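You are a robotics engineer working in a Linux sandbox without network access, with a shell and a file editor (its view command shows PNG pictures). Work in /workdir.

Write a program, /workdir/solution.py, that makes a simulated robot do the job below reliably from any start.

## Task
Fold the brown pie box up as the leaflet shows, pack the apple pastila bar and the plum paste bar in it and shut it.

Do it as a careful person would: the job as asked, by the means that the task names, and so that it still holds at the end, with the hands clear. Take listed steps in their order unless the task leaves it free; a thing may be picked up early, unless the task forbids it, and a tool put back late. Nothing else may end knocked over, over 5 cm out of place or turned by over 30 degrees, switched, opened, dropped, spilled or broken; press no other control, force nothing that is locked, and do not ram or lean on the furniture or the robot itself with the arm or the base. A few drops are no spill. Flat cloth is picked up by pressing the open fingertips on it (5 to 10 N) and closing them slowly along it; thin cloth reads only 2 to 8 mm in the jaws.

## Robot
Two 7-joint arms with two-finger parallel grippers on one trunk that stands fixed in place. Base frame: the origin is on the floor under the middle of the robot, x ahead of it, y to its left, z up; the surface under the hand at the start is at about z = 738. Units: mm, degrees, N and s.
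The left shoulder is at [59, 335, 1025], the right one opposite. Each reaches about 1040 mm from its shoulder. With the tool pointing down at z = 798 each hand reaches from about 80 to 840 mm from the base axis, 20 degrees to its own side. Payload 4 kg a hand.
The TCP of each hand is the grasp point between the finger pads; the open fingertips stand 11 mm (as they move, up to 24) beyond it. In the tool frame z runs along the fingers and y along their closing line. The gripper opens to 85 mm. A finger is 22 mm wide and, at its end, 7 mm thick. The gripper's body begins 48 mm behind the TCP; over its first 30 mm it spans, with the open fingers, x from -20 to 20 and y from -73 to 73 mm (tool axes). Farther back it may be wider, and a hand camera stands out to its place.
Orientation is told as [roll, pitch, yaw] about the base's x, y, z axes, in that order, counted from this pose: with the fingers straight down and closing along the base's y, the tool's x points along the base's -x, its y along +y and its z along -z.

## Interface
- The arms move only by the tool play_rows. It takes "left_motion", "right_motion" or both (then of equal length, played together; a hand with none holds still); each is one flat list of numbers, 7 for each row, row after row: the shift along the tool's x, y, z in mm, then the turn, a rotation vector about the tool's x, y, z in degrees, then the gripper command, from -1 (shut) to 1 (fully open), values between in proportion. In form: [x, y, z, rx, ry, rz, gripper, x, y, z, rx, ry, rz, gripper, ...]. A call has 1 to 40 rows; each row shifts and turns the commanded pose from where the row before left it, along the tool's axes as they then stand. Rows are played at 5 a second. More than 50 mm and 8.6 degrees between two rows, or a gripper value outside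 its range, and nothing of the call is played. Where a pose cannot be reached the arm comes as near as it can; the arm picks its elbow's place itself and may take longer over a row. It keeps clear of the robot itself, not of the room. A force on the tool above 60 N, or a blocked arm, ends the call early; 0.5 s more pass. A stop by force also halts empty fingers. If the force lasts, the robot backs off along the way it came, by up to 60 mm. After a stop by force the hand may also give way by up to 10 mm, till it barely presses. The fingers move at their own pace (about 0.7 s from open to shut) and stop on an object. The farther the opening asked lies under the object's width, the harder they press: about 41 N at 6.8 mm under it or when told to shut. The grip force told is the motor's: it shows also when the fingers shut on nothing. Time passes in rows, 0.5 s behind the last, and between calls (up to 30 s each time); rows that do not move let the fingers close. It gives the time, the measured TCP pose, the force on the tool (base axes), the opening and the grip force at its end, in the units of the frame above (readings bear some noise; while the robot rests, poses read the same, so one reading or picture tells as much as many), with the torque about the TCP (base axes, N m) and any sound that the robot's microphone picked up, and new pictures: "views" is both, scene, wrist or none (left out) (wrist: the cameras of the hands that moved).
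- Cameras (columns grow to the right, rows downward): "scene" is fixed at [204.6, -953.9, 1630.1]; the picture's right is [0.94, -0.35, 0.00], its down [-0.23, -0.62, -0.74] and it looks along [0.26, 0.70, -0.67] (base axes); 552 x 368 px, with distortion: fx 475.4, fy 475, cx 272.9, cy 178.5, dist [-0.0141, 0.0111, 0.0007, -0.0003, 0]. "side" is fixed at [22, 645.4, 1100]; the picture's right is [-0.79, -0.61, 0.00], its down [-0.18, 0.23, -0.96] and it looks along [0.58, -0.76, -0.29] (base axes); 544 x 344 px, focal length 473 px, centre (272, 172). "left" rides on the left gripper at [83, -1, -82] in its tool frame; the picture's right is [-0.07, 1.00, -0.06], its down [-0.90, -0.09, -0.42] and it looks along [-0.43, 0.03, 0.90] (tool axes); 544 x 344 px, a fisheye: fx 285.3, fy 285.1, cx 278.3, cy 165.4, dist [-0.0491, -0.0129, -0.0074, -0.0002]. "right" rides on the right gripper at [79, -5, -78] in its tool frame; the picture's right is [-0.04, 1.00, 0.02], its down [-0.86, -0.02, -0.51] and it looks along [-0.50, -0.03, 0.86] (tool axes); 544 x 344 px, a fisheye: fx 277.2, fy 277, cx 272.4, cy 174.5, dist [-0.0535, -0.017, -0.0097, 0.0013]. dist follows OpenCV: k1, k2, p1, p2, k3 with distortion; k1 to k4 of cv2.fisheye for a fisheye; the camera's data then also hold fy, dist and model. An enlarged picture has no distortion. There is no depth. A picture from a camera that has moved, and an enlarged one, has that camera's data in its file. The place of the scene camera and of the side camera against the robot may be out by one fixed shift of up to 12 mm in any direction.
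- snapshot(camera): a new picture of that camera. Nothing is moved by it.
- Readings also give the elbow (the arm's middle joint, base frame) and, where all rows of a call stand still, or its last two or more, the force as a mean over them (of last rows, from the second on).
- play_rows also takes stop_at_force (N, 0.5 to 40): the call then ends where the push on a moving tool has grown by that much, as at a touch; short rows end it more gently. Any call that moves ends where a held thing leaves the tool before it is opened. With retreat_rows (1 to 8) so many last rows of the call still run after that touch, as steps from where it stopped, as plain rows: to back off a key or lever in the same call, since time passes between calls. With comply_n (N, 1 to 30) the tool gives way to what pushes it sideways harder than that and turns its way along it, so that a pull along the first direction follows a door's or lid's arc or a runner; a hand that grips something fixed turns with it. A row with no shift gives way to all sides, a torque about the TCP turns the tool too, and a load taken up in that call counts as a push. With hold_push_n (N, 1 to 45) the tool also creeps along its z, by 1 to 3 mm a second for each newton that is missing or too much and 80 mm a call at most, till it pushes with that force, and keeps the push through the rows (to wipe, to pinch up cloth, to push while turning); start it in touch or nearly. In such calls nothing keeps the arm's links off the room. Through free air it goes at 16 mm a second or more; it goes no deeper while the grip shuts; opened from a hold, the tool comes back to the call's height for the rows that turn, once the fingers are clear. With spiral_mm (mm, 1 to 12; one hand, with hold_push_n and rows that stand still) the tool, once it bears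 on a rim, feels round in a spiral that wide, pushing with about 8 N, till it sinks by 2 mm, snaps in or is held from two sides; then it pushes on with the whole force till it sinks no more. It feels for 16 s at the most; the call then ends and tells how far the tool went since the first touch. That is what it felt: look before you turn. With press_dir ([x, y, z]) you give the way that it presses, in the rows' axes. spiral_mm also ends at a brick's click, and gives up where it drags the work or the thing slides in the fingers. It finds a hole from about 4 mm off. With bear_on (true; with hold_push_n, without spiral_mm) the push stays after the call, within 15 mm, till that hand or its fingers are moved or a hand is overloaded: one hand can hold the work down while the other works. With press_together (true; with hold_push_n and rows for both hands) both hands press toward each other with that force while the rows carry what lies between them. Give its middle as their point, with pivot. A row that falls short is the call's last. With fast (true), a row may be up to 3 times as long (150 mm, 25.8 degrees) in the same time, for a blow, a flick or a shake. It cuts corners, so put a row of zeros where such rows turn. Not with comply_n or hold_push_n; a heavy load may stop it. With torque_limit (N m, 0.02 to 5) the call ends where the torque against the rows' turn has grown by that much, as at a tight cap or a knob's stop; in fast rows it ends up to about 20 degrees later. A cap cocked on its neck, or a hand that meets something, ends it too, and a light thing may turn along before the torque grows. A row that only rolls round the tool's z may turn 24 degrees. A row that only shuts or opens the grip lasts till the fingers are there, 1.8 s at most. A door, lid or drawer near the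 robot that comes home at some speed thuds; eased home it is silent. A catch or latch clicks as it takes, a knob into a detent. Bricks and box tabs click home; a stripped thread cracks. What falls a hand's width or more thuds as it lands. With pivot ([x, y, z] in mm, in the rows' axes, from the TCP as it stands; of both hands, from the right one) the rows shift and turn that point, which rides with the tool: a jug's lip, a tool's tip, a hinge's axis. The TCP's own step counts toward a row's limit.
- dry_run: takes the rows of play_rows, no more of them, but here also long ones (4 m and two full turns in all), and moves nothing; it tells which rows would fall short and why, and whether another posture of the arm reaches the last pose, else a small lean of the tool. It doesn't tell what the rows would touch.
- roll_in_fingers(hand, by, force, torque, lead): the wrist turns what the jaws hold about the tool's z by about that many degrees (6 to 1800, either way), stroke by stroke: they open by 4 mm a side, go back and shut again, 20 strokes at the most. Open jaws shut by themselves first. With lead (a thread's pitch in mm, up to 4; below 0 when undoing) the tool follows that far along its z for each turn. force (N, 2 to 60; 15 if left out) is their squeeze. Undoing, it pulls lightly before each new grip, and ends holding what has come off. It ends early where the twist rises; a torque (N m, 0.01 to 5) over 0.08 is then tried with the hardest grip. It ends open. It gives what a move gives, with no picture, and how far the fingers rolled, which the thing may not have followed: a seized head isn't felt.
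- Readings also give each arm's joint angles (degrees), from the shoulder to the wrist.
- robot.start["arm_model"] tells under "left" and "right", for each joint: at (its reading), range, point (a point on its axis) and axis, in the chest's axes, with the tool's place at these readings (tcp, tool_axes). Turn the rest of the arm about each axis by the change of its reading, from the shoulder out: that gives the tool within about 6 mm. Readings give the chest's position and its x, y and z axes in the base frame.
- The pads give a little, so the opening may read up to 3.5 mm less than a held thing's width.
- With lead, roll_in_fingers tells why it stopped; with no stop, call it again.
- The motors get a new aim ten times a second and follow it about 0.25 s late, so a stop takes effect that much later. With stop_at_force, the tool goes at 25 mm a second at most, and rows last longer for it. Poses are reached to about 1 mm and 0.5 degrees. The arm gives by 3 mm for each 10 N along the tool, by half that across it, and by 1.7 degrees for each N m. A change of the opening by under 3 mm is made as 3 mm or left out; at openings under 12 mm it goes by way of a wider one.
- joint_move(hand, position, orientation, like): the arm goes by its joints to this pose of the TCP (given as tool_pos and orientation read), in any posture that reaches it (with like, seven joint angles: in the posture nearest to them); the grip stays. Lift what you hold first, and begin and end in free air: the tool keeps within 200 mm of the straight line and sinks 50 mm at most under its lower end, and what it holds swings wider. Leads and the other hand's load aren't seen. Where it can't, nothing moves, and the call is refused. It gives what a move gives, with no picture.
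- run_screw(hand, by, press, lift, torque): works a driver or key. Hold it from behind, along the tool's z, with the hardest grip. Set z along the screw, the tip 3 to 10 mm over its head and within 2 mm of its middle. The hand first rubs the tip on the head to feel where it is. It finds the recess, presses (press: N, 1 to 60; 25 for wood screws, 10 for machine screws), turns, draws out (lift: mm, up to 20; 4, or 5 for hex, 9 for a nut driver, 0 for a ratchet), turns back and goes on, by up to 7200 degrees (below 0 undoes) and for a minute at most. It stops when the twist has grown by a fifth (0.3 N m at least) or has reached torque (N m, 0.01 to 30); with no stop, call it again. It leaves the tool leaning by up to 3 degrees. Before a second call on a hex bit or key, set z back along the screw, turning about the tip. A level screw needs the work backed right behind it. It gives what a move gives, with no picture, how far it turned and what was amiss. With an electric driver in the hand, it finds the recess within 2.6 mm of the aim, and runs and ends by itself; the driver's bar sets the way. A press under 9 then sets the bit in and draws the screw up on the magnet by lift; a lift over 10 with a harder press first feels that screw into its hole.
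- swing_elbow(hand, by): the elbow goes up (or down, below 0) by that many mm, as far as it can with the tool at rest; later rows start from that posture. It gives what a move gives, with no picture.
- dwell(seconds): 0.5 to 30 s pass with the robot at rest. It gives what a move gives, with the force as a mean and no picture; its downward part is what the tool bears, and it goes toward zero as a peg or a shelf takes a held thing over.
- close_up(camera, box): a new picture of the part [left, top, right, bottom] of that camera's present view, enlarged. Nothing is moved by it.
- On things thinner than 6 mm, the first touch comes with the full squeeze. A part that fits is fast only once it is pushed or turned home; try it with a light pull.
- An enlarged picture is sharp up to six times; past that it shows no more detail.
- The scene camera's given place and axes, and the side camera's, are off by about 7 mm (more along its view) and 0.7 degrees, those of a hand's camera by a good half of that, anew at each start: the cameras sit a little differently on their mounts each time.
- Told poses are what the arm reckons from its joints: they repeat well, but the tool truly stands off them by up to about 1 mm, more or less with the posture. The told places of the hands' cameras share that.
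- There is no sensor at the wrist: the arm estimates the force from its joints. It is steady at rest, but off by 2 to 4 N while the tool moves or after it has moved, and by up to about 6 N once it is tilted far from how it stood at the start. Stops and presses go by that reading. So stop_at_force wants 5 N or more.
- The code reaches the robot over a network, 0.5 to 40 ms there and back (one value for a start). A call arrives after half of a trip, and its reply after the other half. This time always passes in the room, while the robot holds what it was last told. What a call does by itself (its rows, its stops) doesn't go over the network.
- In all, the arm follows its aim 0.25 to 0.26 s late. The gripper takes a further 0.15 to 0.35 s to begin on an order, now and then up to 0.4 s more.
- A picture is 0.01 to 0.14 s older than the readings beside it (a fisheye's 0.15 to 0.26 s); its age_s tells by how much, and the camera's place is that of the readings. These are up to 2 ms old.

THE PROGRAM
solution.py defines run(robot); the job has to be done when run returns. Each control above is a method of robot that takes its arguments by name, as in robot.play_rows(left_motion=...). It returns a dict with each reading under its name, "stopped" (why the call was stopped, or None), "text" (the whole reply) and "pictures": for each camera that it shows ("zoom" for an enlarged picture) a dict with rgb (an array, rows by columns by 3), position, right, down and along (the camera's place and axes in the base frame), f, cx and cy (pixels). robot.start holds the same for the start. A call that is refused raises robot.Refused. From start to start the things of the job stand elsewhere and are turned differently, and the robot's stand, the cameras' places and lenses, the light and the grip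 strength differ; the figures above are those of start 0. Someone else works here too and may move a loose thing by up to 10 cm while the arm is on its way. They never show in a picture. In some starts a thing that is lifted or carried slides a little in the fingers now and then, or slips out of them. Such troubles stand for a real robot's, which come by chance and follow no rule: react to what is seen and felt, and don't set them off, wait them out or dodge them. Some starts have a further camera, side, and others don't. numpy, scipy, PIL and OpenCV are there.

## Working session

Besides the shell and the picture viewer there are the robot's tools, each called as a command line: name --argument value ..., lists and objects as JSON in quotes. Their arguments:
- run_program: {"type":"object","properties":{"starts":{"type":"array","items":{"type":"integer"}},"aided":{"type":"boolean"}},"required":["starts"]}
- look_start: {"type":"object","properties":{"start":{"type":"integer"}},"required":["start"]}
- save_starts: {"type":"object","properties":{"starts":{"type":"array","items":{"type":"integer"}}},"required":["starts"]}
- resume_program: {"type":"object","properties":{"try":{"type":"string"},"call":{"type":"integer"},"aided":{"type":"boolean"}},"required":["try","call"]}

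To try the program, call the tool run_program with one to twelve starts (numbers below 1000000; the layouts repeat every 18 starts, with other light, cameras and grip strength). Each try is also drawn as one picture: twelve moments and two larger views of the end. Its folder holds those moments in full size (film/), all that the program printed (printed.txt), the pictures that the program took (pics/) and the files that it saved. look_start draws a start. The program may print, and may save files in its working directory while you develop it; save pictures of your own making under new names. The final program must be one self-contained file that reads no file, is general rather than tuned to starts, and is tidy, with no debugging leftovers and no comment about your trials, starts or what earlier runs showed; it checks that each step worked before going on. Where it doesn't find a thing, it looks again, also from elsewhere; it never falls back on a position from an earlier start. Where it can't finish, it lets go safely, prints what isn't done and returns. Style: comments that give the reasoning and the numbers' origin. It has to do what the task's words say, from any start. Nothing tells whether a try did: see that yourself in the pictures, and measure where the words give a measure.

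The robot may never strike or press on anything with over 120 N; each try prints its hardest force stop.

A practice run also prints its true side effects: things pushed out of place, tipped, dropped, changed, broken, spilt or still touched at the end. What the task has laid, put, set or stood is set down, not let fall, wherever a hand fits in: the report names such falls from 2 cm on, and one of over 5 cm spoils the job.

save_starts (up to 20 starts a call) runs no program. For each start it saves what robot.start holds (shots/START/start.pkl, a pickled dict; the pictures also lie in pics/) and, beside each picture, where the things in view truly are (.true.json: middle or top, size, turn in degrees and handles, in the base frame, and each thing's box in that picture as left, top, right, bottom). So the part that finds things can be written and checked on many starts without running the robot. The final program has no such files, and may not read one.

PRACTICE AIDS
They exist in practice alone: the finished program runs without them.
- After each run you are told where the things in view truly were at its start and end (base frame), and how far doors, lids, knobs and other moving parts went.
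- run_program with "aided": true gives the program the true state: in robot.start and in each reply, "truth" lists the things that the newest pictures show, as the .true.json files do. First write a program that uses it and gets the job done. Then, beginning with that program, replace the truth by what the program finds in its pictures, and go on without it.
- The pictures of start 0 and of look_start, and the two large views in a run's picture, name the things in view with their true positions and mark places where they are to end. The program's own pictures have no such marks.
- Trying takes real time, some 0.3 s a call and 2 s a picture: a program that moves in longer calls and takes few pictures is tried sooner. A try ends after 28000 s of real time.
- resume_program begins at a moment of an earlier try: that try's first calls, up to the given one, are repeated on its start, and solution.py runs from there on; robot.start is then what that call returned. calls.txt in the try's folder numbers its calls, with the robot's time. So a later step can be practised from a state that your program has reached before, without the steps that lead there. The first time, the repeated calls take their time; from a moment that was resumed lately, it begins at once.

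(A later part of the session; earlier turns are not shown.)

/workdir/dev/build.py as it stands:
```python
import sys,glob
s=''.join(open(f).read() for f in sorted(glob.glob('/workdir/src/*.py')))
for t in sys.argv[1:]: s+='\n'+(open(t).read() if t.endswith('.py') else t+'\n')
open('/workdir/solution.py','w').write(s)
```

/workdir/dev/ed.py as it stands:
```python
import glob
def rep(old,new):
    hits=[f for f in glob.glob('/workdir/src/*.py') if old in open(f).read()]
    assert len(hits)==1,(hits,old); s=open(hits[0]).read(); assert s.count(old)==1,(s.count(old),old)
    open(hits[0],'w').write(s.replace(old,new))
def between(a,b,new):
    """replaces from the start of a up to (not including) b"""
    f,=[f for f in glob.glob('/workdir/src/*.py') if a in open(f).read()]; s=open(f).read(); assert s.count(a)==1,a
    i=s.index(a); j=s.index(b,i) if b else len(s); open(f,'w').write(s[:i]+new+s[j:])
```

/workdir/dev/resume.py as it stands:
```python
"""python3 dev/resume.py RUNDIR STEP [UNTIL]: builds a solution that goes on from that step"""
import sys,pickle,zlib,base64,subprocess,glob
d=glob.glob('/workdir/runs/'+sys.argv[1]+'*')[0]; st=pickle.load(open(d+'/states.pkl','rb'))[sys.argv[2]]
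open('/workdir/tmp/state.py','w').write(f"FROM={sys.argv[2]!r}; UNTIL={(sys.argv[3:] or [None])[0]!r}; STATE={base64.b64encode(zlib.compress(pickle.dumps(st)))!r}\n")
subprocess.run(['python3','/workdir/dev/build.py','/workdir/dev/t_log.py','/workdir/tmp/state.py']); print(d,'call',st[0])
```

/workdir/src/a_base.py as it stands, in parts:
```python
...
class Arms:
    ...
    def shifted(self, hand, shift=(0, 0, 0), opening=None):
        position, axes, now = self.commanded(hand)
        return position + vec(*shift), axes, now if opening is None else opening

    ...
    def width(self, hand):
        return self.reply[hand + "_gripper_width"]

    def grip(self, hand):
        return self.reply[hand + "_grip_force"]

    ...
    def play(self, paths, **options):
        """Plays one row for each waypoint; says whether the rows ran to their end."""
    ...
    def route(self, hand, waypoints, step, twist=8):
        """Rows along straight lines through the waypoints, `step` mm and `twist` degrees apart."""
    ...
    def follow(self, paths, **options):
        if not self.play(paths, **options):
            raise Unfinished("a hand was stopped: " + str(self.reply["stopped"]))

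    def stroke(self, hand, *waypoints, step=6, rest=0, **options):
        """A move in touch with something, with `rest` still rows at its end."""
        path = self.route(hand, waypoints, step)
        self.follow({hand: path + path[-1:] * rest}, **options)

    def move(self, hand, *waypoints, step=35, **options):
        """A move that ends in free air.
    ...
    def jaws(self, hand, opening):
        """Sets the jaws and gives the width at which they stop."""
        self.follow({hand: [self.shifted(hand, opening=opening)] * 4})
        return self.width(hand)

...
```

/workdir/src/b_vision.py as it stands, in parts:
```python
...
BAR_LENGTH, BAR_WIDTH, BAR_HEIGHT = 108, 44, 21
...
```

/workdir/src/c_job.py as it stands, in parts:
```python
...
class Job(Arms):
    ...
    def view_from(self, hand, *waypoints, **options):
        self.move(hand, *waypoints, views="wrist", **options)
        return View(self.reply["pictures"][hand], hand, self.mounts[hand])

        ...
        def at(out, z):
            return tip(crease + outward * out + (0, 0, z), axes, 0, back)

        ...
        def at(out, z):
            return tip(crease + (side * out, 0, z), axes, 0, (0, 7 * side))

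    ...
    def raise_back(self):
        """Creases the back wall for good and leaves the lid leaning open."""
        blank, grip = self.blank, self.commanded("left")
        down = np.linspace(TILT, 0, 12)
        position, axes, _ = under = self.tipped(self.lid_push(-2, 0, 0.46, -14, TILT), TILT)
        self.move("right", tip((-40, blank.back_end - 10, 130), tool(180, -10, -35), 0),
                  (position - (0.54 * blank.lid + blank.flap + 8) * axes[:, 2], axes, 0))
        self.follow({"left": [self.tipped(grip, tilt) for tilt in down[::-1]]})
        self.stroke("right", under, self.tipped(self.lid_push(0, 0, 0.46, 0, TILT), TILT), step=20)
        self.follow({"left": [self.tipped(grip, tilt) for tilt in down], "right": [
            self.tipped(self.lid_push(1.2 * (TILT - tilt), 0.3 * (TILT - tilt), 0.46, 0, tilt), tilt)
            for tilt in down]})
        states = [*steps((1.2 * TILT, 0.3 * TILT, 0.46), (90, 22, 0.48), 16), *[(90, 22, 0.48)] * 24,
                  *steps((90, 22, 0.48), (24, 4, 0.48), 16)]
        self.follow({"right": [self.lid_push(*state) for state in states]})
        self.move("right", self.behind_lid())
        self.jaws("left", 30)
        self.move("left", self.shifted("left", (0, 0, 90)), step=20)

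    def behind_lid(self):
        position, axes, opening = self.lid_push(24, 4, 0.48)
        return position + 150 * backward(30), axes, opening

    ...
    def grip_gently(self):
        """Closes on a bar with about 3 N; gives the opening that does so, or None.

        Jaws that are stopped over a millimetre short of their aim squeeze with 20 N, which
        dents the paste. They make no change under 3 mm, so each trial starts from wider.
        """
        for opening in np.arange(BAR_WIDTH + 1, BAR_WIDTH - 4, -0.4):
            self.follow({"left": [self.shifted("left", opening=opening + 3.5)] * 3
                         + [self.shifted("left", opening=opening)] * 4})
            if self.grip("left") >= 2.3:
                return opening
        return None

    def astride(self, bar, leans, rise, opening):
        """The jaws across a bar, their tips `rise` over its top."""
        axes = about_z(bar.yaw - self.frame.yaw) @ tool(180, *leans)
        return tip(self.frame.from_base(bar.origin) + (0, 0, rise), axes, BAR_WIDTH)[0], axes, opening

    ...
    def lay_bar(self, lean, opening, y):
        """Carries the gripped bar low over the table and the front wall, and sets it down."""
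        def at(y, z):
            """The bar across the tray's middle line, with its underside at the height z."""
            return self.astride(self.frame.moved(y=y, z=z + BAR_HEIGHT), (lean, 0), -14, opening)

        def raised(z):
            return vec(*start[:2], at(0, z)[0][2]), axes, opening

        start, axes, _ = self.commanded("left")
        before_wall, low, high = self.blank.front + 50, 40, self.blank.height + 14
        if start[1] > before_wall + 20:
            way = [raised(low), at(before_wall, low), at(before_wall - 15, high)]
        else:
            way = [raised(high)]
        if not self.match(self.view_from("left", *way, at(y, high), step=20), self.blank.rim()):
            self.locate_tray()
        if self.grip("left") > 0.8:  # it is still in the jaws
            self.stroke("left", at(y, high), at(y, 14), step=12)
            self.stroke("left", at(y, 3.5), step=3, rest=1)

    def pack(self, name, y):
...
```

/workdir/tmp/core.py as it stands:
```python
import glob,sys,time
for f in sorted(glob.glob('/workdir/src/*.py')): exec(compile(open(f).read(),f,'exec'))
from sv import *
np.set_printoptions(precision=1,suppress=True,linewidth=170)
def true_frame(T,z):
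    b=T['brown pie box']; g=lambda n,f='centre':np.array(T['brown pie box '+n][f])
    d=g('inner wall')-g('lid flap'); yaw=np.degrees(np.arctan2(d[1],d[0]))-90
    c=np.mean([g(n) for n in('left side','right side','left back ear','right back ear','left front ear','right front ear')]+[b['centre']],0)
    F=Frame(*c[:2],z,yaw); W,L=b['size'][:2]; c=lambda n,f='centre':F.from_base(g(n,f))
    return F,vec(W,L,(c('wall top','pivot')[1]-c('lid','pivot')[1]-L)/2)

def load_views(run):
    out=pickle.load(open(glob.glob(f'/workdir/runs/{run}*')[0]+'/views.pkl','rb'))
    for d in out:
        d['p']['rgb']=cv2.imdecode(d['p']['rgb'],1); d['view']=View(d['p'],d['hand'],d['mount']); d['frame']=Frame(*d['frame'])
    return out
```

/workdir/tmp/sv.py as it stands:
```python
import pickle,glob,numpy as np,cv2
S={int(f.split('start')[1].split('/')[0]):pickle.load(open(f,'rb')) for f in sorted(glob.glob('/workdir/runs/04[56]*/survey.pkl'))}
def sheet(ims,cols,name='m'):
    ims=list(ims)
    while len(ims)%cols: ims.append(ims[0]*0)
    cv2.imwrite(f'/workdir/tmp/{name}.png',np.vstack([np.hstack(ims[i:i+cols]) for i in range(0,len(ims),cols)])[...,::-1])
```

resume_program --try "059_start16" --call 106 --aided true

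```text
start 16: the program ran to its end; ended at 517 s after 58 calls; force stops 0; side effects: none; picture: runs/060_start16/film.png
truly, at the start (base frame, mm): brown pie box middle [550.0, -223.0, 742.0], turned 166.0 degrees; apple pastila bar middle [498.0, 128.0, 761.0], turned 167.0 degrees; brown pie box inside top [550.0, -225.0, 743.0], turned 166.0 degrees; plum paste bar middle [519.0, 204.0, 761.0], turned 170.0 degrees; sweets board middle [517.0, 166.0, 747.0], turned 75.0 degrees; brown pie box right side middle [450.0, -199.0, 742.0], turned to -0.0 degrees (shut 90.0, open 0.0); brown pie box right back ear middle [424.0, -306.0, 742.0], turned to 0.0 degrees (shut 90.0, open 0.0); brown pie box back wall middle [524.0, -333.0, 742.0], turned to -0.0 degrees (shut 90.0, open 0.0); brown pie box right front ear middle [476.0, -93.0, 742.0], turned to -0.0 degrees (shut 90.0, open 0.0); brown pie box left side middle [651.0, -248.0, 742.0], turned to -0.0 degrees (shut 90.0, open 0.0); brown pie box front wall middle [577.0, -114.0, 742.0], turned to -0.0 degrees (shut 90.0, open 0.0); brown pie box left back ear middle [625.0, -354.0, 742.0], turned to 0.0 degrees (shut 90.0, open 0.0); brown pie box right lid wing middle [408.0, -420.0, 742.0], turned to 0.0 degrees (shut 90.0, open 0.0); brown pie box lid middle [499.0, -438.0, 742.0], turned to 0.0 degrees (shut 90.0, open 0.0); brown pie box wall top middle [584.0, -82.0, 742.0], turned to -0.0 degrees (shut 90.0, open 0.0); brown pie box inner wall middle [592.0, -51.0, 742.0], turned to 0.0 degrees (shut 90.0, open 0.0)
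truly, at the end (base frame, mm): brown pie box middle [540.0, -131.0, 742.0], turned 166.0 degrees; apple pastila bar middle [498.0, 128.0, 761.0], turned 167.0 degrees; brown pie box inside top [540.0, -133.0, 743.0], turned 166.0 degrees; plum paste bar middle [519.0, 204.0, 761.0], turned 170.0 degrees; brown pie box wall top middle [560.0, -52.0, 800.0], turned to 90.5 degrees (shut 90.0, open 0.0); brown pie box right front ear middle [515.0, -41.0, 771.0], turned to 89.6 degrees (shut 90.0, open 0.0); brown pie box inner wall middle [559.0, -56.0, 771.0], turned to 88.8 degrees (shut 90.0, open 0.0); brown pie box front wall middle [561.0, -49.0, 771.0], turned to 89.5 degrees (shut 90.0, open 0.0); brown pie box lid flap middle [483.0, -357.0, 915.0], turned to 54.4 degrees (shut 90.0, open 0.0); brown pie box right side middle [468.0, -113.0, 771.0], turned to 89.5 degrees (shut 90.0, open 0.0); brown pie box left front ear middle [604.0, -64.0, 771.0], turned to 89.6 degrees (shut 90.0, open 0.0); brown pie box lid middle [495.0, -309.0, 835.0], turned to 7.3 degrees (shut 90.0, open 0.0); brown pie box left side middle [612.0, -149.0, 771.0], turned to 89.5 degrees (shut 90.0, open 0.0); brown pie box right back ear middle [477.0, -199.0, 771.0], turned to 87.5 degrees (shut 90.0, open 0.0); brown pie box left lid wing middle [565.0, -312.0, 853.0], turned to 94.4 degrees (shut 90.0, open 0.0); brown pie box right lid wing middle [433.0, -279.0, 853.0], turned to 94.6 degrees (shut 90.0, open 0.0)
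truly, parts that move: brown pie box right side turns from 90 (shut) to 0 (open) degrees: -0 at the start, -0 to 161.5 on the way, 89.5 at the end; brown pie box right back ear turns from 90 (shut) to 0 (open) degrees: 0 at the start, -78.9 to 150.6 on the way, 87.5 at the end; brown pie box back wall turns from 90 (shut) to 0 (open) degrees: -0 at the start, -2.4 to 90.4 on the way, 38.8 at the end; brown pie box right front ear turns from 90 (shut) to 0 (open) degrees: -0 at the start, -78.9 to 150 on the way, 89.6 at the end; brown pie box left side turns from 90 (shut) to 0 (open) degrees: -0 at the start, -0 to 161.2 on the way, 89.5 at the end; brown pie box front wall turns from 90 (shut) to 0 (open) degrees: -0 at the start, -0.5 to 90.4 on the way, 89.5 at the end; brown pie box left back ear turns from 90 (shut) to 0 (open) degrees: 0 at the start, -78.3 to 149.8 on the way, 87 at the end; brown pie box right lid wing turns from 90 (shut) to 0 (open) degrees: 0 at the start, -0.4 to 172 on the way, 94.6 at the end
ns90 fs90 nfe90 ffe90 nbe87 fbe87 fw90 wt93 iw88; @[541 -130 -14]; bw84 nw56 fwg56 flap54; bw0 nw95 fwg94; bw39 lid7; DONE
```

```bash
cd /workdir; d=$(ls -d runs/* | tail -1); echo $d; cut -c1-170 $d/log.txt | head -22; grep "wt=" $d/log.txt | tail -1
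```

```text
runs/060_start16
== lock_tabs
107 lock_tabs+3 | l p[-33 80 29] e[-0 0 0] F[-1 -2 -1] g9.9/5 | ns=88 fs=88 nfe=90 ffe=90 nbe=87 fbe=87 fw=90 wt=58 iw=120
108 press+3 | r p[-6 -33 9] e[-4 -2 -0] F[1 1 0] g0.0/30 |
109 release+4 | r p[-1 -38 99] e[1 -7 -0] F[-1 0 -1] g0.0/30 |
110 lock_tabs+6 | r p[52 85 74] e[-1 0 0] F[-1 -0 0] g0.0/30 |
111 lock_tabs+9 | l p[-34 81 29] e[-0 1 0] F[-1 -0 -0] g10.9/6 | wt=56
112 press+3 | r p[52 84 66] e[0 -1 -8] F[-1 -1 1] g0.0/30 | wt=83 iw=97 heard: click, click stopped in row 7 (left hand): the held thing left the tool; the commanded pose
113 press+3 | r p[52 87 66] e[-0 1 -9] F[-6 -2 30] g0.0/26 | wt=85 iw=95
114 lock_tabs+18 | l p[-34 81 28] e[-0 -0 -0] F[-1 -1 -2] g14.5/0 | ns=89 fs=89 wt=90 iw=90
115 press+3 | r p[52 86 65] e[-0 1 -9] F[-3 -0 27] g0.0/26 | wt=92 iw=88
116 lock_tabs+20 | l p[-34 82 29] e[-0 0 -0] F[-0 -1 -1] g9.6/37 |
117 press+3 | r p[49 82 63] e[-3 -3 -10] F[-0 -0 0] g0.0/29 |
118 release+4 | r p[49 82 88] e[-4 -2 -11] F[-1 -0 1] g0.0/30 |
119 lock_tabs+22 | r p[48 -38 119] e[-1 -0 1] F[-1 -0 3] g0.0/30 |
== place_tray
120 place_tray+8 | l p[-46 161 29] e[1 0 -0] F[-0 1 1] g9.6/36 | brown[-15 79 3 -2 0]
121 locate+3 | r p[-38 -154 189] e[0 0 -0] F[1 2 -1] g85.1/0 | brown[1 1 3 0 0]
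   fit [ 540.5 -129.8  739.5] -14.1 [] 0.98
   fit [ 540.5 -129.8  739.5] -14.1 [] 0.98
== crease_lid
122 crease_lid+20 | r p[-110 -384 261] e[-0 -0 1] F[-0 -0 2] g85.1/0 |
123 crease_lid+21 | l p[-34 95 27] e[0 0 -1] F[-1 -2 3] g9.6/37 | bw=-2 brown[-0 11 41 0 28]
163 raise_back+16 | l p[-35 80 28] e[-1 -1 -2] F[-1 -0 1] g30.4/0 | wt=90
```

```bash
cd /workdir; for d in runs/059_* runs/058_*; do echo "$d: $(grep -E 'apple\[|plum \[|sweet\[|orang\[|pie b\[' $d/log.txt | grep -vE 'lay_bar|pack_apple_bar|shut' | cut -c1-14,60-150 | head -3 | tr '\n' ';') picks=$(grep -c 'pick_bar+5' $d/log.txt)"; done; grep -h lay_bar runs/059_*/log.txt | grep -oE 'g[0-9.]+/[0-9]+ \| .*' | awk 'NR%3==1' | tr '\n' ' '
```

```text
runs/059_start10: 215 pack+12 | ple[1 36 14 -0 0]; picks=2
runs/059_start11: 202 pack+12 | apple[1 31 14 0 0]; picks=2
runs/059_start12:  picks=2
runs/059_start13:  picks=2
runs/059_start14: 210 pack+12 | | apple[1 33 14 -1 0]; picks=2
runs/059_start15:  picks=2
runs/059_start16:  picks=2
runs/059_start17: 203 pack+12 | apple[0 37 14 -0 0]; picks=2
runs/059_start19: 192 pack+12 | ple[3 10 14 -0 0];206 pick_bar+12/0 | plum [137 269 21 67 0];208 grip_gentl4.3/0 | plum [135 270 21 67 0]; picks=2
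runs/059_start8: 211 pack+12 | ple[10 32 14 -1 0]; picks=2
runs/058_start19:  picks=7
runs/058_start20: 210 pack+12 | apple[1 31 14 -0 0]; picks=2
runs/058_start22:  picks=2
runs/058_start25: 213 pack+12 |  apple[0 38 13 -0 0]; picks=2
runs/058_start3: 208 pack+12 | pple[-0 34 13 -1 0]; picks=2
runs/058_start8:  picks=1
g44.2/4 | apple[1 4 83 -0 0] g43.5/3 | plum [0 -24 82 -0 0] g44.0/3 | apple[0 -1 80 -0 0] g43.5/2 | plum [1 -28 80 -0 0] g44.1/3 | apple[0 11 75 -0 0] g43.5/2 | plum [-2 -20 75 -0 0] g43.9/4 | apple[-0 11 74 0 0] g43.6/3 | plum [-0 -21 73 0 0] g44.0/17 | apple[0 2 73 -0 0] plum [-27 232 20 4 0] g43.7/4 | plum [-1 -26 25 -0 0] g44.0/3 | apple[-0 3 23 0 1] g43.6/3 | plum [-1 -24 22 0 0] g43.9/3 | apple[0 13 26 -1 1] g43.6/3 | plum [0 -20 26 0 0] g43.9/3 | apple[-0 5 25 1 0] g43.7/2 | plum [1 -23 24 -0 0] g44.0/4 | brown[2 -0 2 -0 0] apple[2 10 25 -0 0] g43.5/2 | plum [2 -20 26 -0 0] g43.9/2 | apple[0 1 24 0 1] g43.6/2 | brown[8 -2 2 -0 0] plum [1 -27 24 -0 0] 
```

```bash
cd /workdir; awk '/== pack_plum/,/== shut/' runs/059_start8/log.txt | grep -A13 -m1 lay_bar | cut -c1-130; echo; awk '/== pack_apple/,/== pack_plum/' runs/059_start14/log.txt | grep -v fit | sed -n 4,20p | cut -c1-150;  grep -h -A1 'lay_bar+15' runs/059_*/log.txt | grep fit | awk '{printf "%s ",$NF}'
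```

```text
208 lay_bar+15 | l p[0 -28 72] e[0 -1 -1] F[-1 0 -0] g43.6/2 | plum [1 -28 75 1 0]
   fit [ 517.7 -197.8  730.6] -14.1 [] 0.66
   fit [ 517.7 -197.8  730.6] -14.1 [] 0.66
   fit [ 517.7 -197.8  730.6] -14.1 [] 0.67
   fit [ 517.7 -197.8  730.6] -14.1 [] 0.66
   fit [ 509.6 -195.9  730.6] -13.9 [] 0.7
   fit [ 517.7 -197.8  730.6] -14.1 [] 0.66
   fit [ 509.8 -195.7  730.6] -14.2 [] 0.6
   fit [ 517.7 -197.8  730.6] -14.1 [] 0.66
   fit [ 515.8 -193.   730.6] -19.7 [] 0.23
   fit [ 517.7 -197.8  730.6] -14.1 [] 0.66
209 lay_bar+18 | l p[0 -27 21] e[0 -0 0] F[-1 1 -0] g43.6/2 | brown[8 -2 2 -0 0] plum [1 -27 24 -0 0]
210 lay_bar+19 | l p[1 -27 11] e[1 0 0] F[-1 1 2] g43.6/2 | plum [2 -26 14 -0 0]
211 pack+12 | l p[1 -27 11] e[1 0 0] F[-1 0 2] g48.2/0 | apple[10 32 14 -1 0]

170 seek+8 | l p[-18 295 127] e[-0 0 -1] F[1 -2 -1] g85.2/0 |
171 pick_bar+5 | l p[-22 295 57] e[-0 1 0] F[2 -1 -0] g56.1/0 |
172 pick_bar+11 | l p[-21 294 26] e[1 -1 -1] F[2 -1 -1] g56.1/0 |
173 pick_bar+12 | l p[-21 294 24] e[1 -0 -0] F[2 -1 -1] g46.8/0 |
174 pick_bar+13 | l p[-21 294 15] e[1 -1 -0] F[2 -1 -1] g46.8/0 |
175 grip_gently+7 | l p[-21 294 15] e[1 -1 0] F[2 -1 -1] g44.0/1 |
176 grip_gently+7 | l p[-21 294 16] e[1 -1 0] F[2 -1 -1] g45.3/0 |
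177 grip_gently+7 | l p[-21 294 15] e[1 -1 0] F[2 -1 -1] g44.0/0 |
178 grip_gently+7 | l p[-21 294 15] e[1 -1 0] F[2 -1 -1] g44.0/0 |
179 grip_gently+7 | l p[-21 294 15] e[1 -1 0] F[2 -1 -1] g44.0/2 |
180 grip_gently+7 | l p[-21 294 15] e[1 -1 0] F[2 -1 -1] g44.0/2 |
181 grip_gently+7 | l p[-21 294 15] e[1 -1 0] F[2 -1 -1] g44.0/18 |
182 lay_bar+15 | l p[1 1 79] e[0 -0 1] F[2 -2 -1] g44.0/17 | apple[0 2 73 -0 0] plum [-27 232 20 4 0]
183 lay_bar+18 | l p[-0 1 20] e[-0 0 -1] F[2 -2 -1] g44.0/18 | apple[-0 2 14 -0 0]
184 lay_bar+19 | l p[1 0 20] e[1 -1 9] F[-2 1 12] g44.0/17 |
185 pack+12 | l p[1 0 21] e[1 -1 9] F[2 -2 0] g48.4/0 |
186 pack+13 | l p[-0 0 81] e[-0 -1 -0] F[2 -1 -2] g48.4/0 |
0.79 0.73 0.79 0.84 0.8 0.77 0.67 0.67 0.82 0.81 0.73 0.76 0.72 0.65 0.67 0.7 0.78 0.7 0.61 0.66 
```

```bash
cd /workdir; for d in runs/059_* runs/058_start{20,22,25,3} runs/055_start{0,5}; do echo "${d:5} $(grep -m1 'lock_tabs+6' $d/log.txt | grep -oE 'g0.0/[0-9]+') $(grep -E 'grip_gently|== pack_plum' $d/log.txt | grep -oE 'g4[0-9.]+/[0-9]+|==' | sed 's/^g//' | tr '\n' ' ')"; done; grep -l -i "dent\|squash\|crush" runs/*/*.txt | head
```

```text
059_start10 g0.0/35 44.5/0 44.5/0 44.5/0 44.5/0 44.2/2 44.2/4 == 44.5/0 44.5/0 44.5/0 44.5/0 43.5/1 43.5/3 
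059_start11 g0.0/30 44.3/0 44.3/0 44.3/0 44.3/0 44.0/2 44.0/3 == 44.0/1 44.8/0 44.0/0 44.0/0 44.0/0 43.5/2 
059_start12 g0.0/27 46.7/0 44.1/0 44.1/0 44.1/0 44.1/0 44.1/3 == 44.5/0 44.5/0 44.5/0 44.5/0 44.1/2 43.5/3 
059_start13 g0.0/36 44.5/0 44.5/0 44.5/0 44.5/0 43.9/2 43.9/4 == 44.5/0 44.5/0 44.5/0 44.5/0 43.6/2 43.6/4 
059_start14 g0.0/18 44.0/1 45.3/0 44.0/0 44.0/0 44.0/2 44.0/2 44.0/18 == 44.3/0 44.3/0 44.3/0 44.0/0 44.0/0 44.0/1 48.4/1 43.7/4 
059_start15 g0.0/26 44.4/0 44.4/0 44.4/0 44.4/0 44.0/2 44.0/3 == 44.4/0 44.4/0 44.4/0 44.4/0 43.6/1 43.6/2 43.6/3 
059_start16 g0.0/30 44.6/0 44.6/0 44.6/0 44.6/0 43.9/2 43.9/4 == 44.6/0 45.2/0 43.9/0 43.9/0 43.9/0 43.6/2 43.6/3 
059_start17 g0.0/29 46.8/0 43.9/1 43.9/0 43.9/0 43.9/0 43.9/3 == 44.5/0 44.5/0 44.5/0 44.5/0 43.9/2 43.7/3 
059_start19 g0.0/32 44.3/0 44.3/0 44.3/0 44.3/0 44.0/2 44.0/3 == 44.3/1 44.3/0 44.3/0 43.5/1 44.0/1 43.5/2 
059_start8 g0.0/20 43.9/0 45.4/0 44.3/0 44.3/0 43.9/2 43.9/3 == 44.3/0 44.3/0 44.3/0 44.3/0 43.9/1 43.6/2 
058_start20 g0.0/19 44.3/0 45.1/0 44.3/0 44.3/0 44.0/2 44.0/3 == 44.0/0 45.1/0 44.0/0 44.0/0 44.0/1 43.5/2 43.5/2 43.5/3 
058_start22 g0.0/23 44.3/0 44.3/0 44.3/0 44.0/1 44.0/0 44.0/2 44.0/19 == 44.0/0 45.1/0 44.0/0 44.0/0 44.0/2 43.5/2 
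058_start25 g0.0/20 44.8/0 44.8/0 44.0/0 44.0/0 44.0/2 == 44.4/1 44.4/0 44.4/0 44.0/0 44.0/0 43.6/1 43.6/2 43.6/3 
058_start3 g0.0/35 44.4/1 44.4/0 44.4/0 44.4/0 44.0/2 44.0/4 == 44.4/0 44.4/0 44.4/0 44.4/0 44.0/2 43.6/3 
055_start0 g0.0/33 44.5/0 44.5/0 44.5/0 44.5/0 44.1/3 == 44.5/0 45.2/0 44.5/0 44.5/0 43.7/2 43.7/3 
055_start5 g0.0/24 44.4/0 44.4/0 44.4/0 44.4/0 44.0/1 44.0/4 == 44.4/1 44.4/0 44.4/0 44.4/0 44.0/1 43.6/3 
```

```bash
cd /workdir; PYTHONPATH=dev python3 - <<'EOF'
from ed import *
between('''        for opening in np.arange(BAR_WIDTH + 1, BAR_WIDTH - 4, -0.4):''','''    def astride(''','''        for opening in np.arange(BAR_WIDTH + 1, BAR_WIDTH - 4, -0.4):
            self.follow({"left": [self.shifted("left", opening=BAR_WIDTH + 6.2)] * 4
                         + [self.shifted("left", opening=opening)] * 6})
            if self.grip("left") >= (1.6 if self.width("left") - opening > 0.85 else 2.3):
                return opening
        return None

''')
rep('''            self.stroke("left", at(y, high), at(y, 14), step=12)
            self.stroke("left", at(y, 3.5), step=3, rest=1)
''','''            # It may have slid down in them, and then meets the floor early.
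            self.stroke("left", at(y, high), at(y, 19), step=12)
            self.play({"left": self.route("left", [at(y, 3.5)], 1.5)}, stop_at_force=5)
''')
rep('''        self.move("right", self.behind_lid())
        self.jaws("left", 30)''','''        self.view_from("right", self.behind_lid())
        self.jaws("left", 30)''')
EOF
grep -h 'square_wing+1[3-4]' runs/059_*/log.txt | cut -c5-110 | head -12; python3 dev/resume.py 059_start14 raise_back pack_plum_bar
```

```text
square_wing+13 | r p[8 -213 7] e[2 -0 6] F[-0 2 13] g36.5/2 | bw=0 fwg=172 brown[-4 -3 2 -3 0]
square_wing+13 | r p[-6 -212 8] e[0 0 7] F[-7 3 19] g36.8/4 | nw=172 brown[3 1 3 2 0]
square_wing+13 | r p[5 -205 7] e[3 1 7] F[2 2 12] g36.7/3 | bw=0 fwg=172 brown[-3 -2 2 -3 0]
square_wing+13 | r p[-2 -206 7] e[-0 -0 7] F[-5 -1 17] g37.3/5 | bw=0 nw=172 brown[6 2 2 3 0]
square_wing+13 | r p[10 -214 6] e[2 0 6] F[2 -2 10] g36.5/2 | bw=-0 fwg=172 brown[-6 -1 1 -3 0]
square_wing+13 | r p[-8 -213 7] e[0 1 6] F[-3 -1 11] g36.9/3 | bw=-0 nw=172 brown[5 3 1 3 0]
square_wing+13 | r p[13 -211 6] e[2 -0 6] F[1 -4 10] g36.4/2 | bw=0 fwg=172 brown[-5 -0 2 -3 0]
square_wing+13 | r p[-12 -209 6] e[-1 2 6] F[-6 0 15] g36.7/4 | nw=172 brown[6 4 3 3 0]
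square_wing+13 | r p[6 -207 6] e[3 1 6] F[2 0 12] g37.2/2 | bw=0 fwg=172 brown[-5 -1 2 -4 0]
square_wing+13 | r p[-2 -207 7] e[1 0 6] F[-2 1 16] g37.2/4 | bw=-0 nw=172 brown[6 4 2 4 0]
square_wing+13 | r p[5 -205 6] e[3 -0 5] F[-0 -3 14] g36.7/3 | bw=0 lid=0 fwg=172 brown[-5 -1 3 -3 1]
square_wing+13 | r p[-2 -204 7] e[-0 1 6] F[-6 -1 14] g37.2/4 | bw=0 nw=172 brown[5 4 3 4 0]
/workdir/runs/059_start14 call 158
```

resume_program --try "059_start14" --call 158 --aided true

```text
start 14: the program ran to its end; ended at 670 s after 59 calls; force stops 0; side effects: plum paste bar was let fall 2 cm into its place; picture: runs/061_start14/film.png
truly, at the start (base frame, mm): brown pie box middle [465.0, -145.0, 733.0], turned -177.0 degrees; apple pastila bar middle [591.0, 164.0, 751.0], turned 170.0 degrees; brown pie box inside top [465.0, -147.0, 734.0], turned -177.0 degrees; plum paste bar middle [569.0, 105.0, 751.0], turned 171.0 degrees; brown pie box left back ear middle [577.0, -238.0, 733.0], turned to 0.0 degrees (shut 90.0, open 0.0); brown pie box back wall middle [471.0, -247.0, 733.0], turned to -0.0 degrees (shut 90.0, open 0.0); sweets board middle [576.0, 145.0, 737.0], turned 81.0 degrees; brown pie box left lid wing middle [572.0, -341.0, 733.0], turned to 0.0 degrees (shut 90.0, open 0.0); brown pie box left side middle [572.0, -139.0, 733.0], turned to -0.0 degrees (shut 90.0, open 0.0); brown pie box lid middle [476.0, -343.0, 733.0], turned to 0.0 degrees (shut 90.0, open 0.0); brown pie box right back ear middle [364.0, -250.0, 733.0], turned to 0.0 degrees (shut 90.0, open 0.0); brown pie box right lid wing middle [381.0, -351.0, 733.0], turned to 0.0 degrees (shut 90.0, open 0.0); brown pie box inner wall middle [456.0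, 19.0, 733.0], turned to 0.0 degrees (shut 90.0, open 0.0); brown pie box right side middle [358.0, -151.0, 733.0], turned to -0.0 degrees (shut 90.0, open 0.0); brown pie box lid flap middle [481.0, -434.0, 733.0], turned to 0.0 degrees (shut 90.0, open 0.0); brown pie box left front ear middle [566.0, -40.0, 733.0], turned to -0.0 degrees (shut 90.0, open 0.0)
truly, at the end (base frame, mm): brown pie box middle [540.0, -125.0, 733.0], turned 166.0 degrees; apple pastila bar middle [548.0, -94.0, 745.0], turned 166.0 degrees; brown pie box inside top [540.0, -127.0, 734.0], turned 166.0 degrees; plum paste bar middle [568.0, 48.0, 750.0], turned 171.0 degrees; brown pie box lid flap middle [492.0, -322.0, 894.0], turned to 53.7 degrees (shut 90.0, open 0.0); brown pie box lid middle [502.0, -282.0, 820.0], turned to 6.3 degrees (shut 90.0, open 0.0); brown pie box left lid wing middle [575.0, -286.0, 837.0], turned to 94.2 degrees (shut 90.0, open 0.0); brown pie box right lid wing middle [435.0, -251.0, 837.0], turned to 94.4 degrees (shut 90.0, open 0.0); orange t-shirt middle [526.0, -639.0, 763.0], its own corners (two of the hem, then the upper outer ends) [[527.0, -719.0, 733.0], [522.0, -646.0, 732.0], [627.0, -595.0, 732.0], [447.0, -690.0, 732.0]], the middle of its top edge [553.0, -557.0, 736.0], 21% lying open; brown pie box back wall middle [518.0, -217.0, 751.0], turned to 41.4 degrees (shut 90.0, open 0.0); brown pie box left back ear middle [571.0, -206.0, 761.0], turned to 86.7 degrees (shut 90.0, open 0.0); brown pie box right back ear middle [475.0, -182.0, 761.0], turned to 87.4 degrees (shut 90.0, open 0.0); sweets board middle [576.0, 145.0, 737.0], turned 81.0 degrees; brown pie box left side middle [617.0, -144.0, 761.0], turned to 89.2 degrees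 (shut 90.0, open 0.0); brown pie box right side middle [464.0, -106.0, 761.0], turned to 89.3 degrees (shut 90.0, open 0.0); brown pie box right front ear middle [510.0, -46.0, 761.0], turned to 89.6 degrees (shut 90.0, open 0.0)
truly, parts that move: brown pie box left back ear turns from 90 (shut) to 0 (open) degrees: 0 at the start, -78.3 to 149.5 on the way, 86.7 at the end; brown pie box back wall turns from 90 (shut) to 0 (open) degrees: -0 at the start, -1.7 to 90.4 on the way, 41.4 at the end; brown pie box left lid wing turns from 90 (shut) to 0 (open) degrees: 0 at the start, 0 to 172 on the way, 94.2 at the end; brown pie box left side turns from 90 (shut) to 0 (open) degrees: -0 at the start, -0 to 161.2 on the way, 89.2 at the end; brown pie box lid turns from 90 (shut) to 0 (open) degrees: 0 at the start, -1.5 to 18.7 on the way, 6.3 at the end; brown pie box right back ear turns from 90 (shut) to 0 (open) degrees: 0 at the start, -78.9 to 150.5 on the way, 87.4 at the end; brown pie box right lid wing turns from 90 (shut) to 0 (open) degrees: 0 at the start, -0.2 to 172 on the way, 94.4 at the end; brown pie box inner wall turns from 90 (shut) to 0 (open) degrees: 0 at the start, 0 to 124.1 on the way, 91.9 at the end
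ns89 fs89 nfe90 ffe90 nbe87 fbe87 fw90 wt87 iw92 bw42 lid6 nw94 fwg94 flap54; FAILED pack_plum_bar call 217: the plum paste bar can't be found
```

```bash
cd /workdir; d=$(ls -d runs/* | tail -1); echo $d; grep -E 'grip_gently|lay_bar' $d/log.txt | cut -c1-170; cd tmp; python3 - <<'EOF'
from core import *
V=load_views('061'); sheet([V[0]['p']['rgb'],V[1]['p']['rgb']],2)
EOF
```

```text
runs/061_start14
175 grip_gently+7 | l p[-20 296 16] e[0 1 0] F[1 -1 -1] g45.3/0 |
176 grip_gently+7 | l p[-20 296 16] e[0 1 0] F[1 -1 -1] g45.3/0 |
177 grip_gently+7 | l p[-20 296 15] e[1 1 0] F[1 -2 -1] g44.0/0 |
178 grip_gently+7 | l p[-20 296 15] e[1 1 0] F[1 -1 -1] g44.0/0 |
179 grip_gently+7 | l p[-20 296 15] e[1 1 0] F[1 -1 -1] g44.0/1 |
180 grip_gently+7 | l p[-20 296 15] e[1 1 0] F[1 -1 -1] g44.0/2 |
181 lay_bar+15 | l p[0 2 77] e[0 1 -1] F[2 -1 -1] g44.0/2 | apple[1 3 81 -0 0]
182 lay_bar+19 | l p[0 1 26] e[0 0 0] F[3 -2 -2] g44.0/2 | apple[1 2 30 -0 0]
183 lay_bar+20 | l p[-0 1 10] e[-0 0 -0] F[2 -1 -2] g44.0/2 | apple[0 2 15 -0 0]
198 grip_gently+7 | l p[-28 230 15] e[0 1 -0] F[2 -2 0] g45.3/0 |
199 grip_gently+7 | l p[-28 230 15] e[0 1 -0] F[2 -2 0] g44.3/0 |
200 grip_gently+7 | l p[-28 230 15] e[0 1 -0] F[2 -2 0] g44.3/0 |
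201 grip_gently+7 | l p[-28 230 15] e[0 1 -0] F[2 -2 0] g44.3/0 |
202 grip_gently+7 | l p[-28 230 15] e[0 1 -0] F[2 -2 0] g44.0/1 |
203 grip_gently+7 | l p[-28 230 15] e[0 1 -0] F[2 -2 0] g43.7/2 |
204 grip_gently+7 | l p[-28 230 15] e[0 1 -0] F[2 -2 0] g43.7/2 |
205 lay_bar+15 | l p[-1 129 47] e[-1 156 -31] F[2 -2 -1] g42.5/0 | plum [-14 175 19 5 25] stopped in row 8 (left hand): the held thing left the tool; the commanded pose i
206 lay_bar+15 | l p[-1 -27 78] e[-1 -0 -0] F[2 -1 -0] g42.5/0 |
```

View /workdir/tmp/m.png

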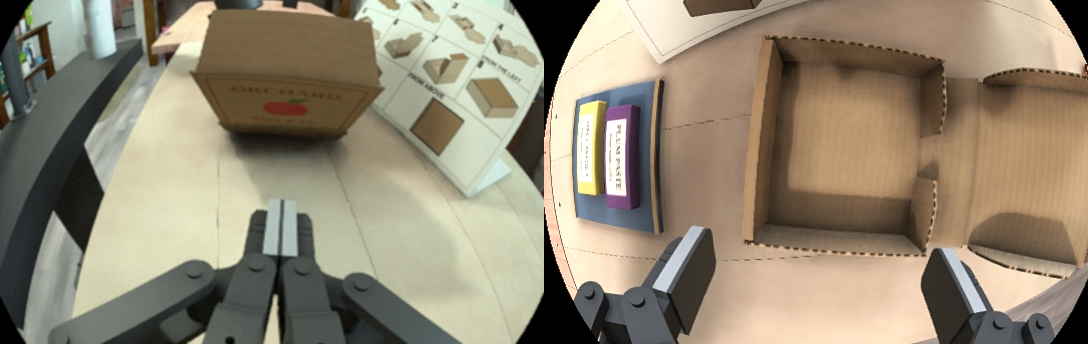

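```bash
cd /workdir; awk '/^205 /,0' runs/061_start14/log.txt | awk '/^207/,0' | cut -c1-120; cd tmp; python3 - <<'EOF'
from core import *
V=[v for v in load_views('061') if v['n']>=209]; print([v['n'] for v in V]); print(V[0]['T']['plum paste bar'],V[0]['T']['sweets board']); sheet([v['p']['rgb'] for v in V[:4]],2)
EOF
```

```text
207 pack+12 | l p[-1 -27 78] e[0 0 0] F[2 -1 -0] g48.4/0 |
208 pack+13 | l p[-1 -27 149] e[1 -0 0] F[2 -1 -0] g48.4/0 |
209 locate+3 | l p[-49 20 159] e[-1 0 -0] F[1 -1 -1] g85.2/0 |
   fit [ 539.8 -125.9  730.6] -13.9 [] 0.95
   fit [ 539.8 -125.9  730.6] -13.9 [] 0.92
   fit [566.3  44.3 730.6] 170.4 [28.7] 0.64
210 seek+5 | l p[-163 319 264] e[-0 -0 -1] F[2 -2 -1] g85.2/0 |
   fit [564.9  40.  730.6] 170.3 [34.3] 0.54
211 seek+5 | l p[-12 320 265] e[1 0 0] F[1 -1 0] g85.2/0 |
   fit [566.2  36.  730.6] 170.7 [24.9] 0.64
212 seek+5 | l p[-293 320 264] e[-0 0 -1] F[1 -2 -0] g85.2/0 |
   fit [564.3  36.1 730.6] 170.8 [25.2] 0.61
213 seek+5 | l p[-162 519 264] e[0 -0 -0] F[2 -2 0] g85.2/0 |
214 seek+5 | l p[-162 169 265] e[1 -1 0] F[0 -1 -0] g85.2/0 |
   fit [567.1  44.2 730.6] 170.4 [29.2] 0.57
215 seek+5 | l p[-14 52 215] e[1 0 0] F[1 -2 -1] g85.2/0 |
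   fit [564.7  36.5 730.6] 170.6 [43.9] 0.86
216 seek+8 | l p[-13 164 143] e[-0 0 -0] F[1 -2 -1] g85.2/0 |
   fit [565.2  42.2 730.6] 170.7 [6.8] 0.93
217 seek+5 | l p[-163 319 266] e[0 -1 1] F[1 -2 -0] g85.2/0 |
   fit [565.7  37.6 730.6] 170.4 [28.] 0.57
[209, 210, 211, 212, 213, 214, 215, 216, 217]
{'name': 'plum paste bar', 'centre': [568.0, 48.0, 750.0], 'size': [108.0, 44.0, 21.0], 'yaw': 171.0, 'tilt': 25, 'foot_top_z': [731.0, 768.0]} {'name': 'sweets board', 'centre': [576.0, 145.0, 737.0], 'size': [172.0, 162.0, 12.0], 'yaw': 81.0, 'tilt': 0, 'foot_top_z': [731.0, 743.0]}
```

View /workdir/tmp/m.png

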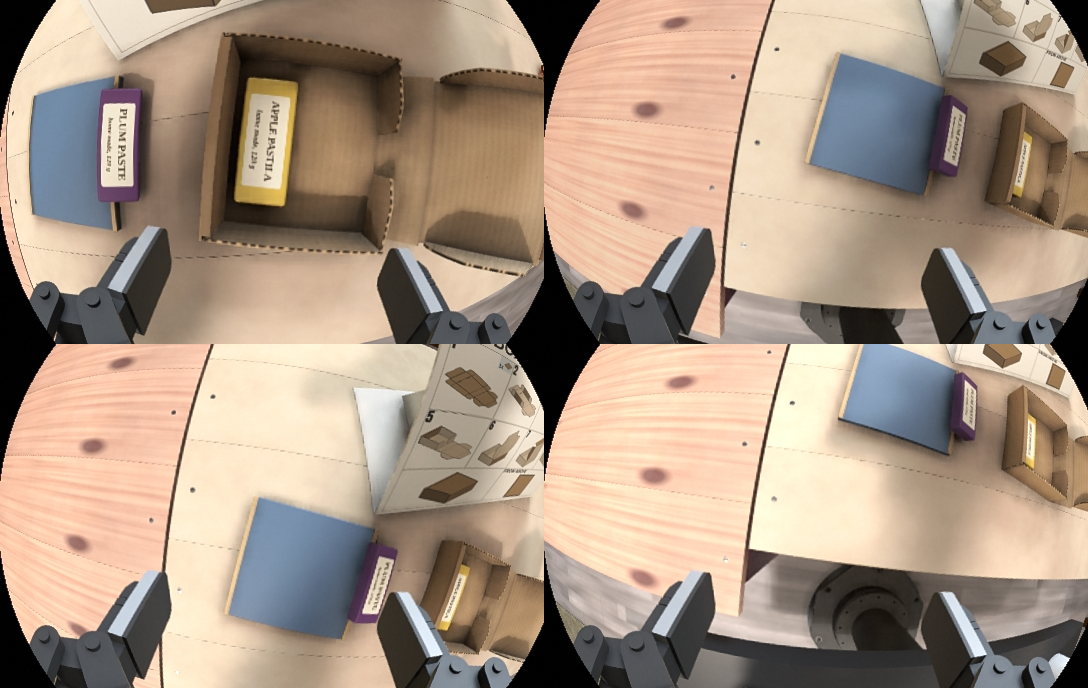

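```bash
cd /workdir; cat dev/resume.py; cat dev/build.py; cat > solution.py <<'EOF'
import numpy as np
def run(robot):
    def go(rows,o,tag=''):
        r=robot.play_rows(left_motion=[float(v) for row in rows for v in (*row,0,0,0,o/42.5-1)],views='wrist')
        t={t['name']:t for t in r['truth']}.get('plum paste bar')
        print(tag,r['clock'],r['left_gripper_width'],r['left_grip_force'],t and (round(t['centre'][2]-r['left_tool_pos'][2],1),t['tilt']),r['stopped'])
    Z=(0,0,0)
    go([Z],42.6,'rest')
    go([(0,0,-18)]+[Z]*2,42.6,'up')
    for i in range(3): go([Z]*10,42.6,'hang')
    go([(0,-20,0)]*2+[(0,20,0)]*2+[Z],42.6,'shake')
    go([(0,0,6)]*3,42.6,'down')
    for o in 42.4,42.2,42.0,41.8,41.6:
        robot.play_rows(left_motion=[0,0,0,0,0,0,50/42.5-1]*4); go([Z]*6,o,o); go([Z]*10,o,o)
EOF
```

```text
"""python3 dev/resume.py RUNDIR STEP [UNTIL]: builds a solution that goes on from that step"""
import sys,pickle,zlib,base64,subprocess,glob
d=glob.glob('/workdir/runs/'+sys.argv[1]+'*')[0]; st=pickle.load(open(d+'/states.pkl','rb'))[sys.argv[2]]
open('/workdir/tmp/state.py','w').write(f"FROM={sys.argv[2]!r}; UNTIL={(sys.argv[3:] or [None])[0]!r}; STATE={base64.b64encode(zlib.compress(pickle.dumps(st)))!r}\n")
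subprocess.run(['python3','/workdir/dev/build.py','/workdir/dev/t_log.py','/workdir/tmp/state.py']); print(d,'call',st[0])
import sys,glob
s=''.join(open(f).read() for f in sorted(glob.glob('/workdir/src/*.py')))
for t in sys.argv[1:]: s+='\n'+(open(t).read() if t.endswith('.py') else t+'\n')
open('/workdir/solution.py','w').write(s)
```

resume_program --try "061_start14" --call 204 --aided true

```text
start 14: the program ran to its end; ended at 682 s after 22 calls; force stops 0; side effects: plum bar is still touched; picture: runs/062_start14/film.png
truly, at the start (base frame, mm): brown pie box middle [465.0, -145.0, 733.0], turned -177.0 degrees; apple pastila bar middle [591.0, 164.0, 751.0], turned 170.0 degrees; brown pie box inside top [465.0, -147.0, 734.0], turned -177.0 degrees; plum paste bar middle [569.0, 105.0, 751.0], turned 171.0 degrees; brown pie box left back ear middle [577.0, -238.0, 733.0], turned to 0.0 degrees (shut 90.0, open 0.0); brown pie box back wall middle [471.0, -247.0, 733.0], turned to -0.0 degrees (shut 90.0, open 0.0); sweets board middle [576.0, 145.0, 737.0], turned 81.0 degrees; brown pie box left lid wing middle [572.0, -341.0, 733.0], turned to 0.0 degrees (shut 90.0, open 0.0); brown pie box left side middle [572.0, -139.0, 733.0], turned to -0.0 degrees (shut 90.0, open 0.0); brown pie box lid middle [476.0, -343.0, 733.0], turned to 0.0 degrees (shut 90.0, open 0.0); brown pie box right back ear middle [364.0, -250.0, 733.0], turned to 0.0 degrees (shut 90.0, open 0.0); brown pie box right lid wing middle [381.0, -351.0, 733.0], turned to 0.0 degrees (shut 90.0, open 0.0); brown pie box inner wall middle [456.0, 19.0, 733.0], turned to 0.0 degrees (shut 90.0, open 0.0); brown pie box right side middle [358.0,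 -151.0, 733.0], turned to -0.0 degrees (shut 90.0, open 0.0); brown pie box lid flap middle [481.0, -434.0, 733.0], turned to 0.0 degrees (shut 90.0, open 0.0); brown pie box left front ear middle [566.0, -40.0, 733.0], turned to -0.0 degrees (shut 90.0, open 0.0)
truly, at the end (base frame, mm): brown pie box middle [540.0, -125.0, 733.0], turned 166.0 degrees; apple pastila bar middle [548.0, -94.0, 745.0], turned 166.0 degrees; brown pie box inside top [540.0, -127.0, 734.0], turned 166.0 degrees; plum paste bar middle [569.0, 105.0, 751.0], turned 171.0 degrees; sweets board middle [576.0, 145.0, 737.0], turned 81.0 degrees; brown pie box lid flap middle [492.0, -322.0, 894.0], turned to 53.7 degrees (shut 90.0, open 0.0); brown pie box front wall middle [558.0, -54.0, 761.0], turned to 89.5 degrees (shut 90.0, open 0.0); brown pie box wall top middle [557.0, -57.0, 789.0], turned to 87.4 degrees (shut 90.0, open 0.0); brown pie box inner wall middle [556.0, -61.0, 761.0], turned to 91.9 degrees (shut 90.0, open 0.0); brown pie box lid middle [502.0, -282.0, 820.0], turned to 6.3 degrees (shut 90.0, open 0.0); brown pie box left lid wing middle [575.0, -286.0, 837.0], turned to 94.2 degrees (shut 90.0, open 0.0); brown pie box right lid wing middle [435.0, -251.0, 837.0], turned to 94.4 degrees (shut 90.0, open 0.0); orange t-shirt middle [526.0, -639.0, 763.0], its own corners (two of the hem, then the upper outer ends) [[527.0, -719.0, 733.0], [522.0, -646.0, 732.0], [627.0, -595.0, 732.0], [447.0, -690.0, 732.0]], the middle of its top edge [553.0, -557.0, 736.0], 21% lying open; brown pie box right side middle [464.0, -106.0, 761.0], turned to 89.3 degrees (shut 90.0, open 0.0); brown pie box left side middle [617.0, -144.0, 761.0], turned to 89.2 degrees (shut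 90.0, open 0.0); brown pie box back wall middle [518.0, -217.0, 751.0], turned to 41.4 degrees (shut 90.0, open 0.0)
truly, parts that move: brown pie box left back ear turns from 90 (shut) to 0 (open) degrees: 0 at the start, 0 to 90 on the way, 86.7 at the end; brown pie box back wall turns from 90 (shut) to 0 (open) degrees: -0 at the start, -0 to 90.4 on the way, 41.4 at the end; brown pie box left lid wing turns from 90 (shut) to 0 (open) degrees: 0 at the start, 0 to 94.2 on the way, 94.2 at the end; brown pie box left side turns from 90 (shut) to 0 (open) degrees: -0 at the start, -0 to 89.3 on the way, 89.2 at the end; brown pie box lid turns from 90 (shut) to 0 (open) degrees: 0 at the start, -0.9 to 18.7 on the way, 6.3 at the end; brown pie box right back ear turns from 90 (shut) to 0 (open) degrees: 0 at the start, 0 to 90 on the way, 87.4 at the end; brown pie box right lid wing turns from 90 (shut) to 0 (open) degrees: 0 at the start, 0 to 94.5 on the way, 94.4 at the end; brown pie box inner wall turns from 90 (shut) to 0 (open) degrees: 0 at the start, 0 to 91.9 on the way, 91.9 at the end
rest 638.9 43.7 2.8 (-16.4, 0) None
up 640.0 43.7 2.6 (-16.2, 0) None
hang 642.5 43.7 2.5 (-17.2, 0) None
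hang 645.0 43.7 2.8 (-17.2, 0) None
hang 647.6 43.7 3.1 (-17.2, 0) None
shake 649.1 43.7 2.6 (-16.7, 0) None
down 650.2 43.7 2.9 (-16.5, 0) None
42.4 654.0 43.7 2.3 (-16.5, 0) None
42.4 656.6 43.7 2.7 (-16.5, 0) None
42.2 660.6 43.7 4.5 (-16.6, 0) None
42.2 663.1 43.7 4.7 (-16.6, 0) None
42.0 667.0 43.1 5.3 (-16.7, 0) None
42.0 669.5 43.1 5.6 (-16.7, 0) None
41.8 673.3 43.1 5.7 (-16.7, 0) None
41.8 675.8 43.1 5.8 (-16.7, 0) None
41.6 679.7 43.7 4.8 (-16.8, 0) None
41.6 682.2 43.7 5.0 (-16.8, 0) None
```

```bash
cd /workdir; for d in runs/05[0-7]*; do [ -f $d/log.txt ] && awk '/== pack_plum/,/== shut/' $d/log.txt | grep -E 'grip_gently|lay_bar' | grep -oE 'g4[0-9.]+/[0-9]+' | uniq | tr '\n' ' ' | sed "s|^.|${d:5} &|;s/$/\n/"; done | cut -c1-200 | head -12; grep -hE "4[0-3]\.[0-9]/" runs/03[6-9]*/printed.txt runs/04[0-2]*/printed.txt | cut -c1-150 | head -20
```

```text
051_start9 g44.5/0 g43.9/1 g43.6/3 
052_start9 g43.9/0 g45.2/0 g43.9/0 g43.9/2 g43.6/3 
054_start9 g44.5/0 g43.9/2 
055_start0 g44.5/0 g45.2/0 g44.5/0 g43.7/2 g43.7/3 
055_start5 g44.4/1 g44.4/0 g44.0/1 g43.6/3 
057_start6 g44.5/0 g43.9/2 g43.5/3 
```

```bash
cd /workdir; awk '/== pack_plum/,/== shut/' runs/059_start13/log.txt | grep grip_gently | tail -1 | cut -c1-90; cat > solution.py <<'EOF'
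import numpy as np
def run(robot):
    out=[]
    for o in 43.4,43.2,43.0,42.8,42.6,42.4,42.2,42.0,41.8,41.6,41.4,41.2,41.0:
        r=robot.play_rows(left_motion=[0,0,0,0,0,0,50/42.5-1]*4+[0,0,0,0,0,0,o/42.5-1]*6)
        q=robot.dwell(seconds=1)
        out.append(f"{o}:{r['left_gripper_width']}/{r['left_grip_force']},{q['left_grip_force']}")
    print(*out)
EOF
```

```text
204 grip_gently+7 | l p[-114 306 16] e[-1 0 0] F[-3 -0 -2] g43.6/4 |
```

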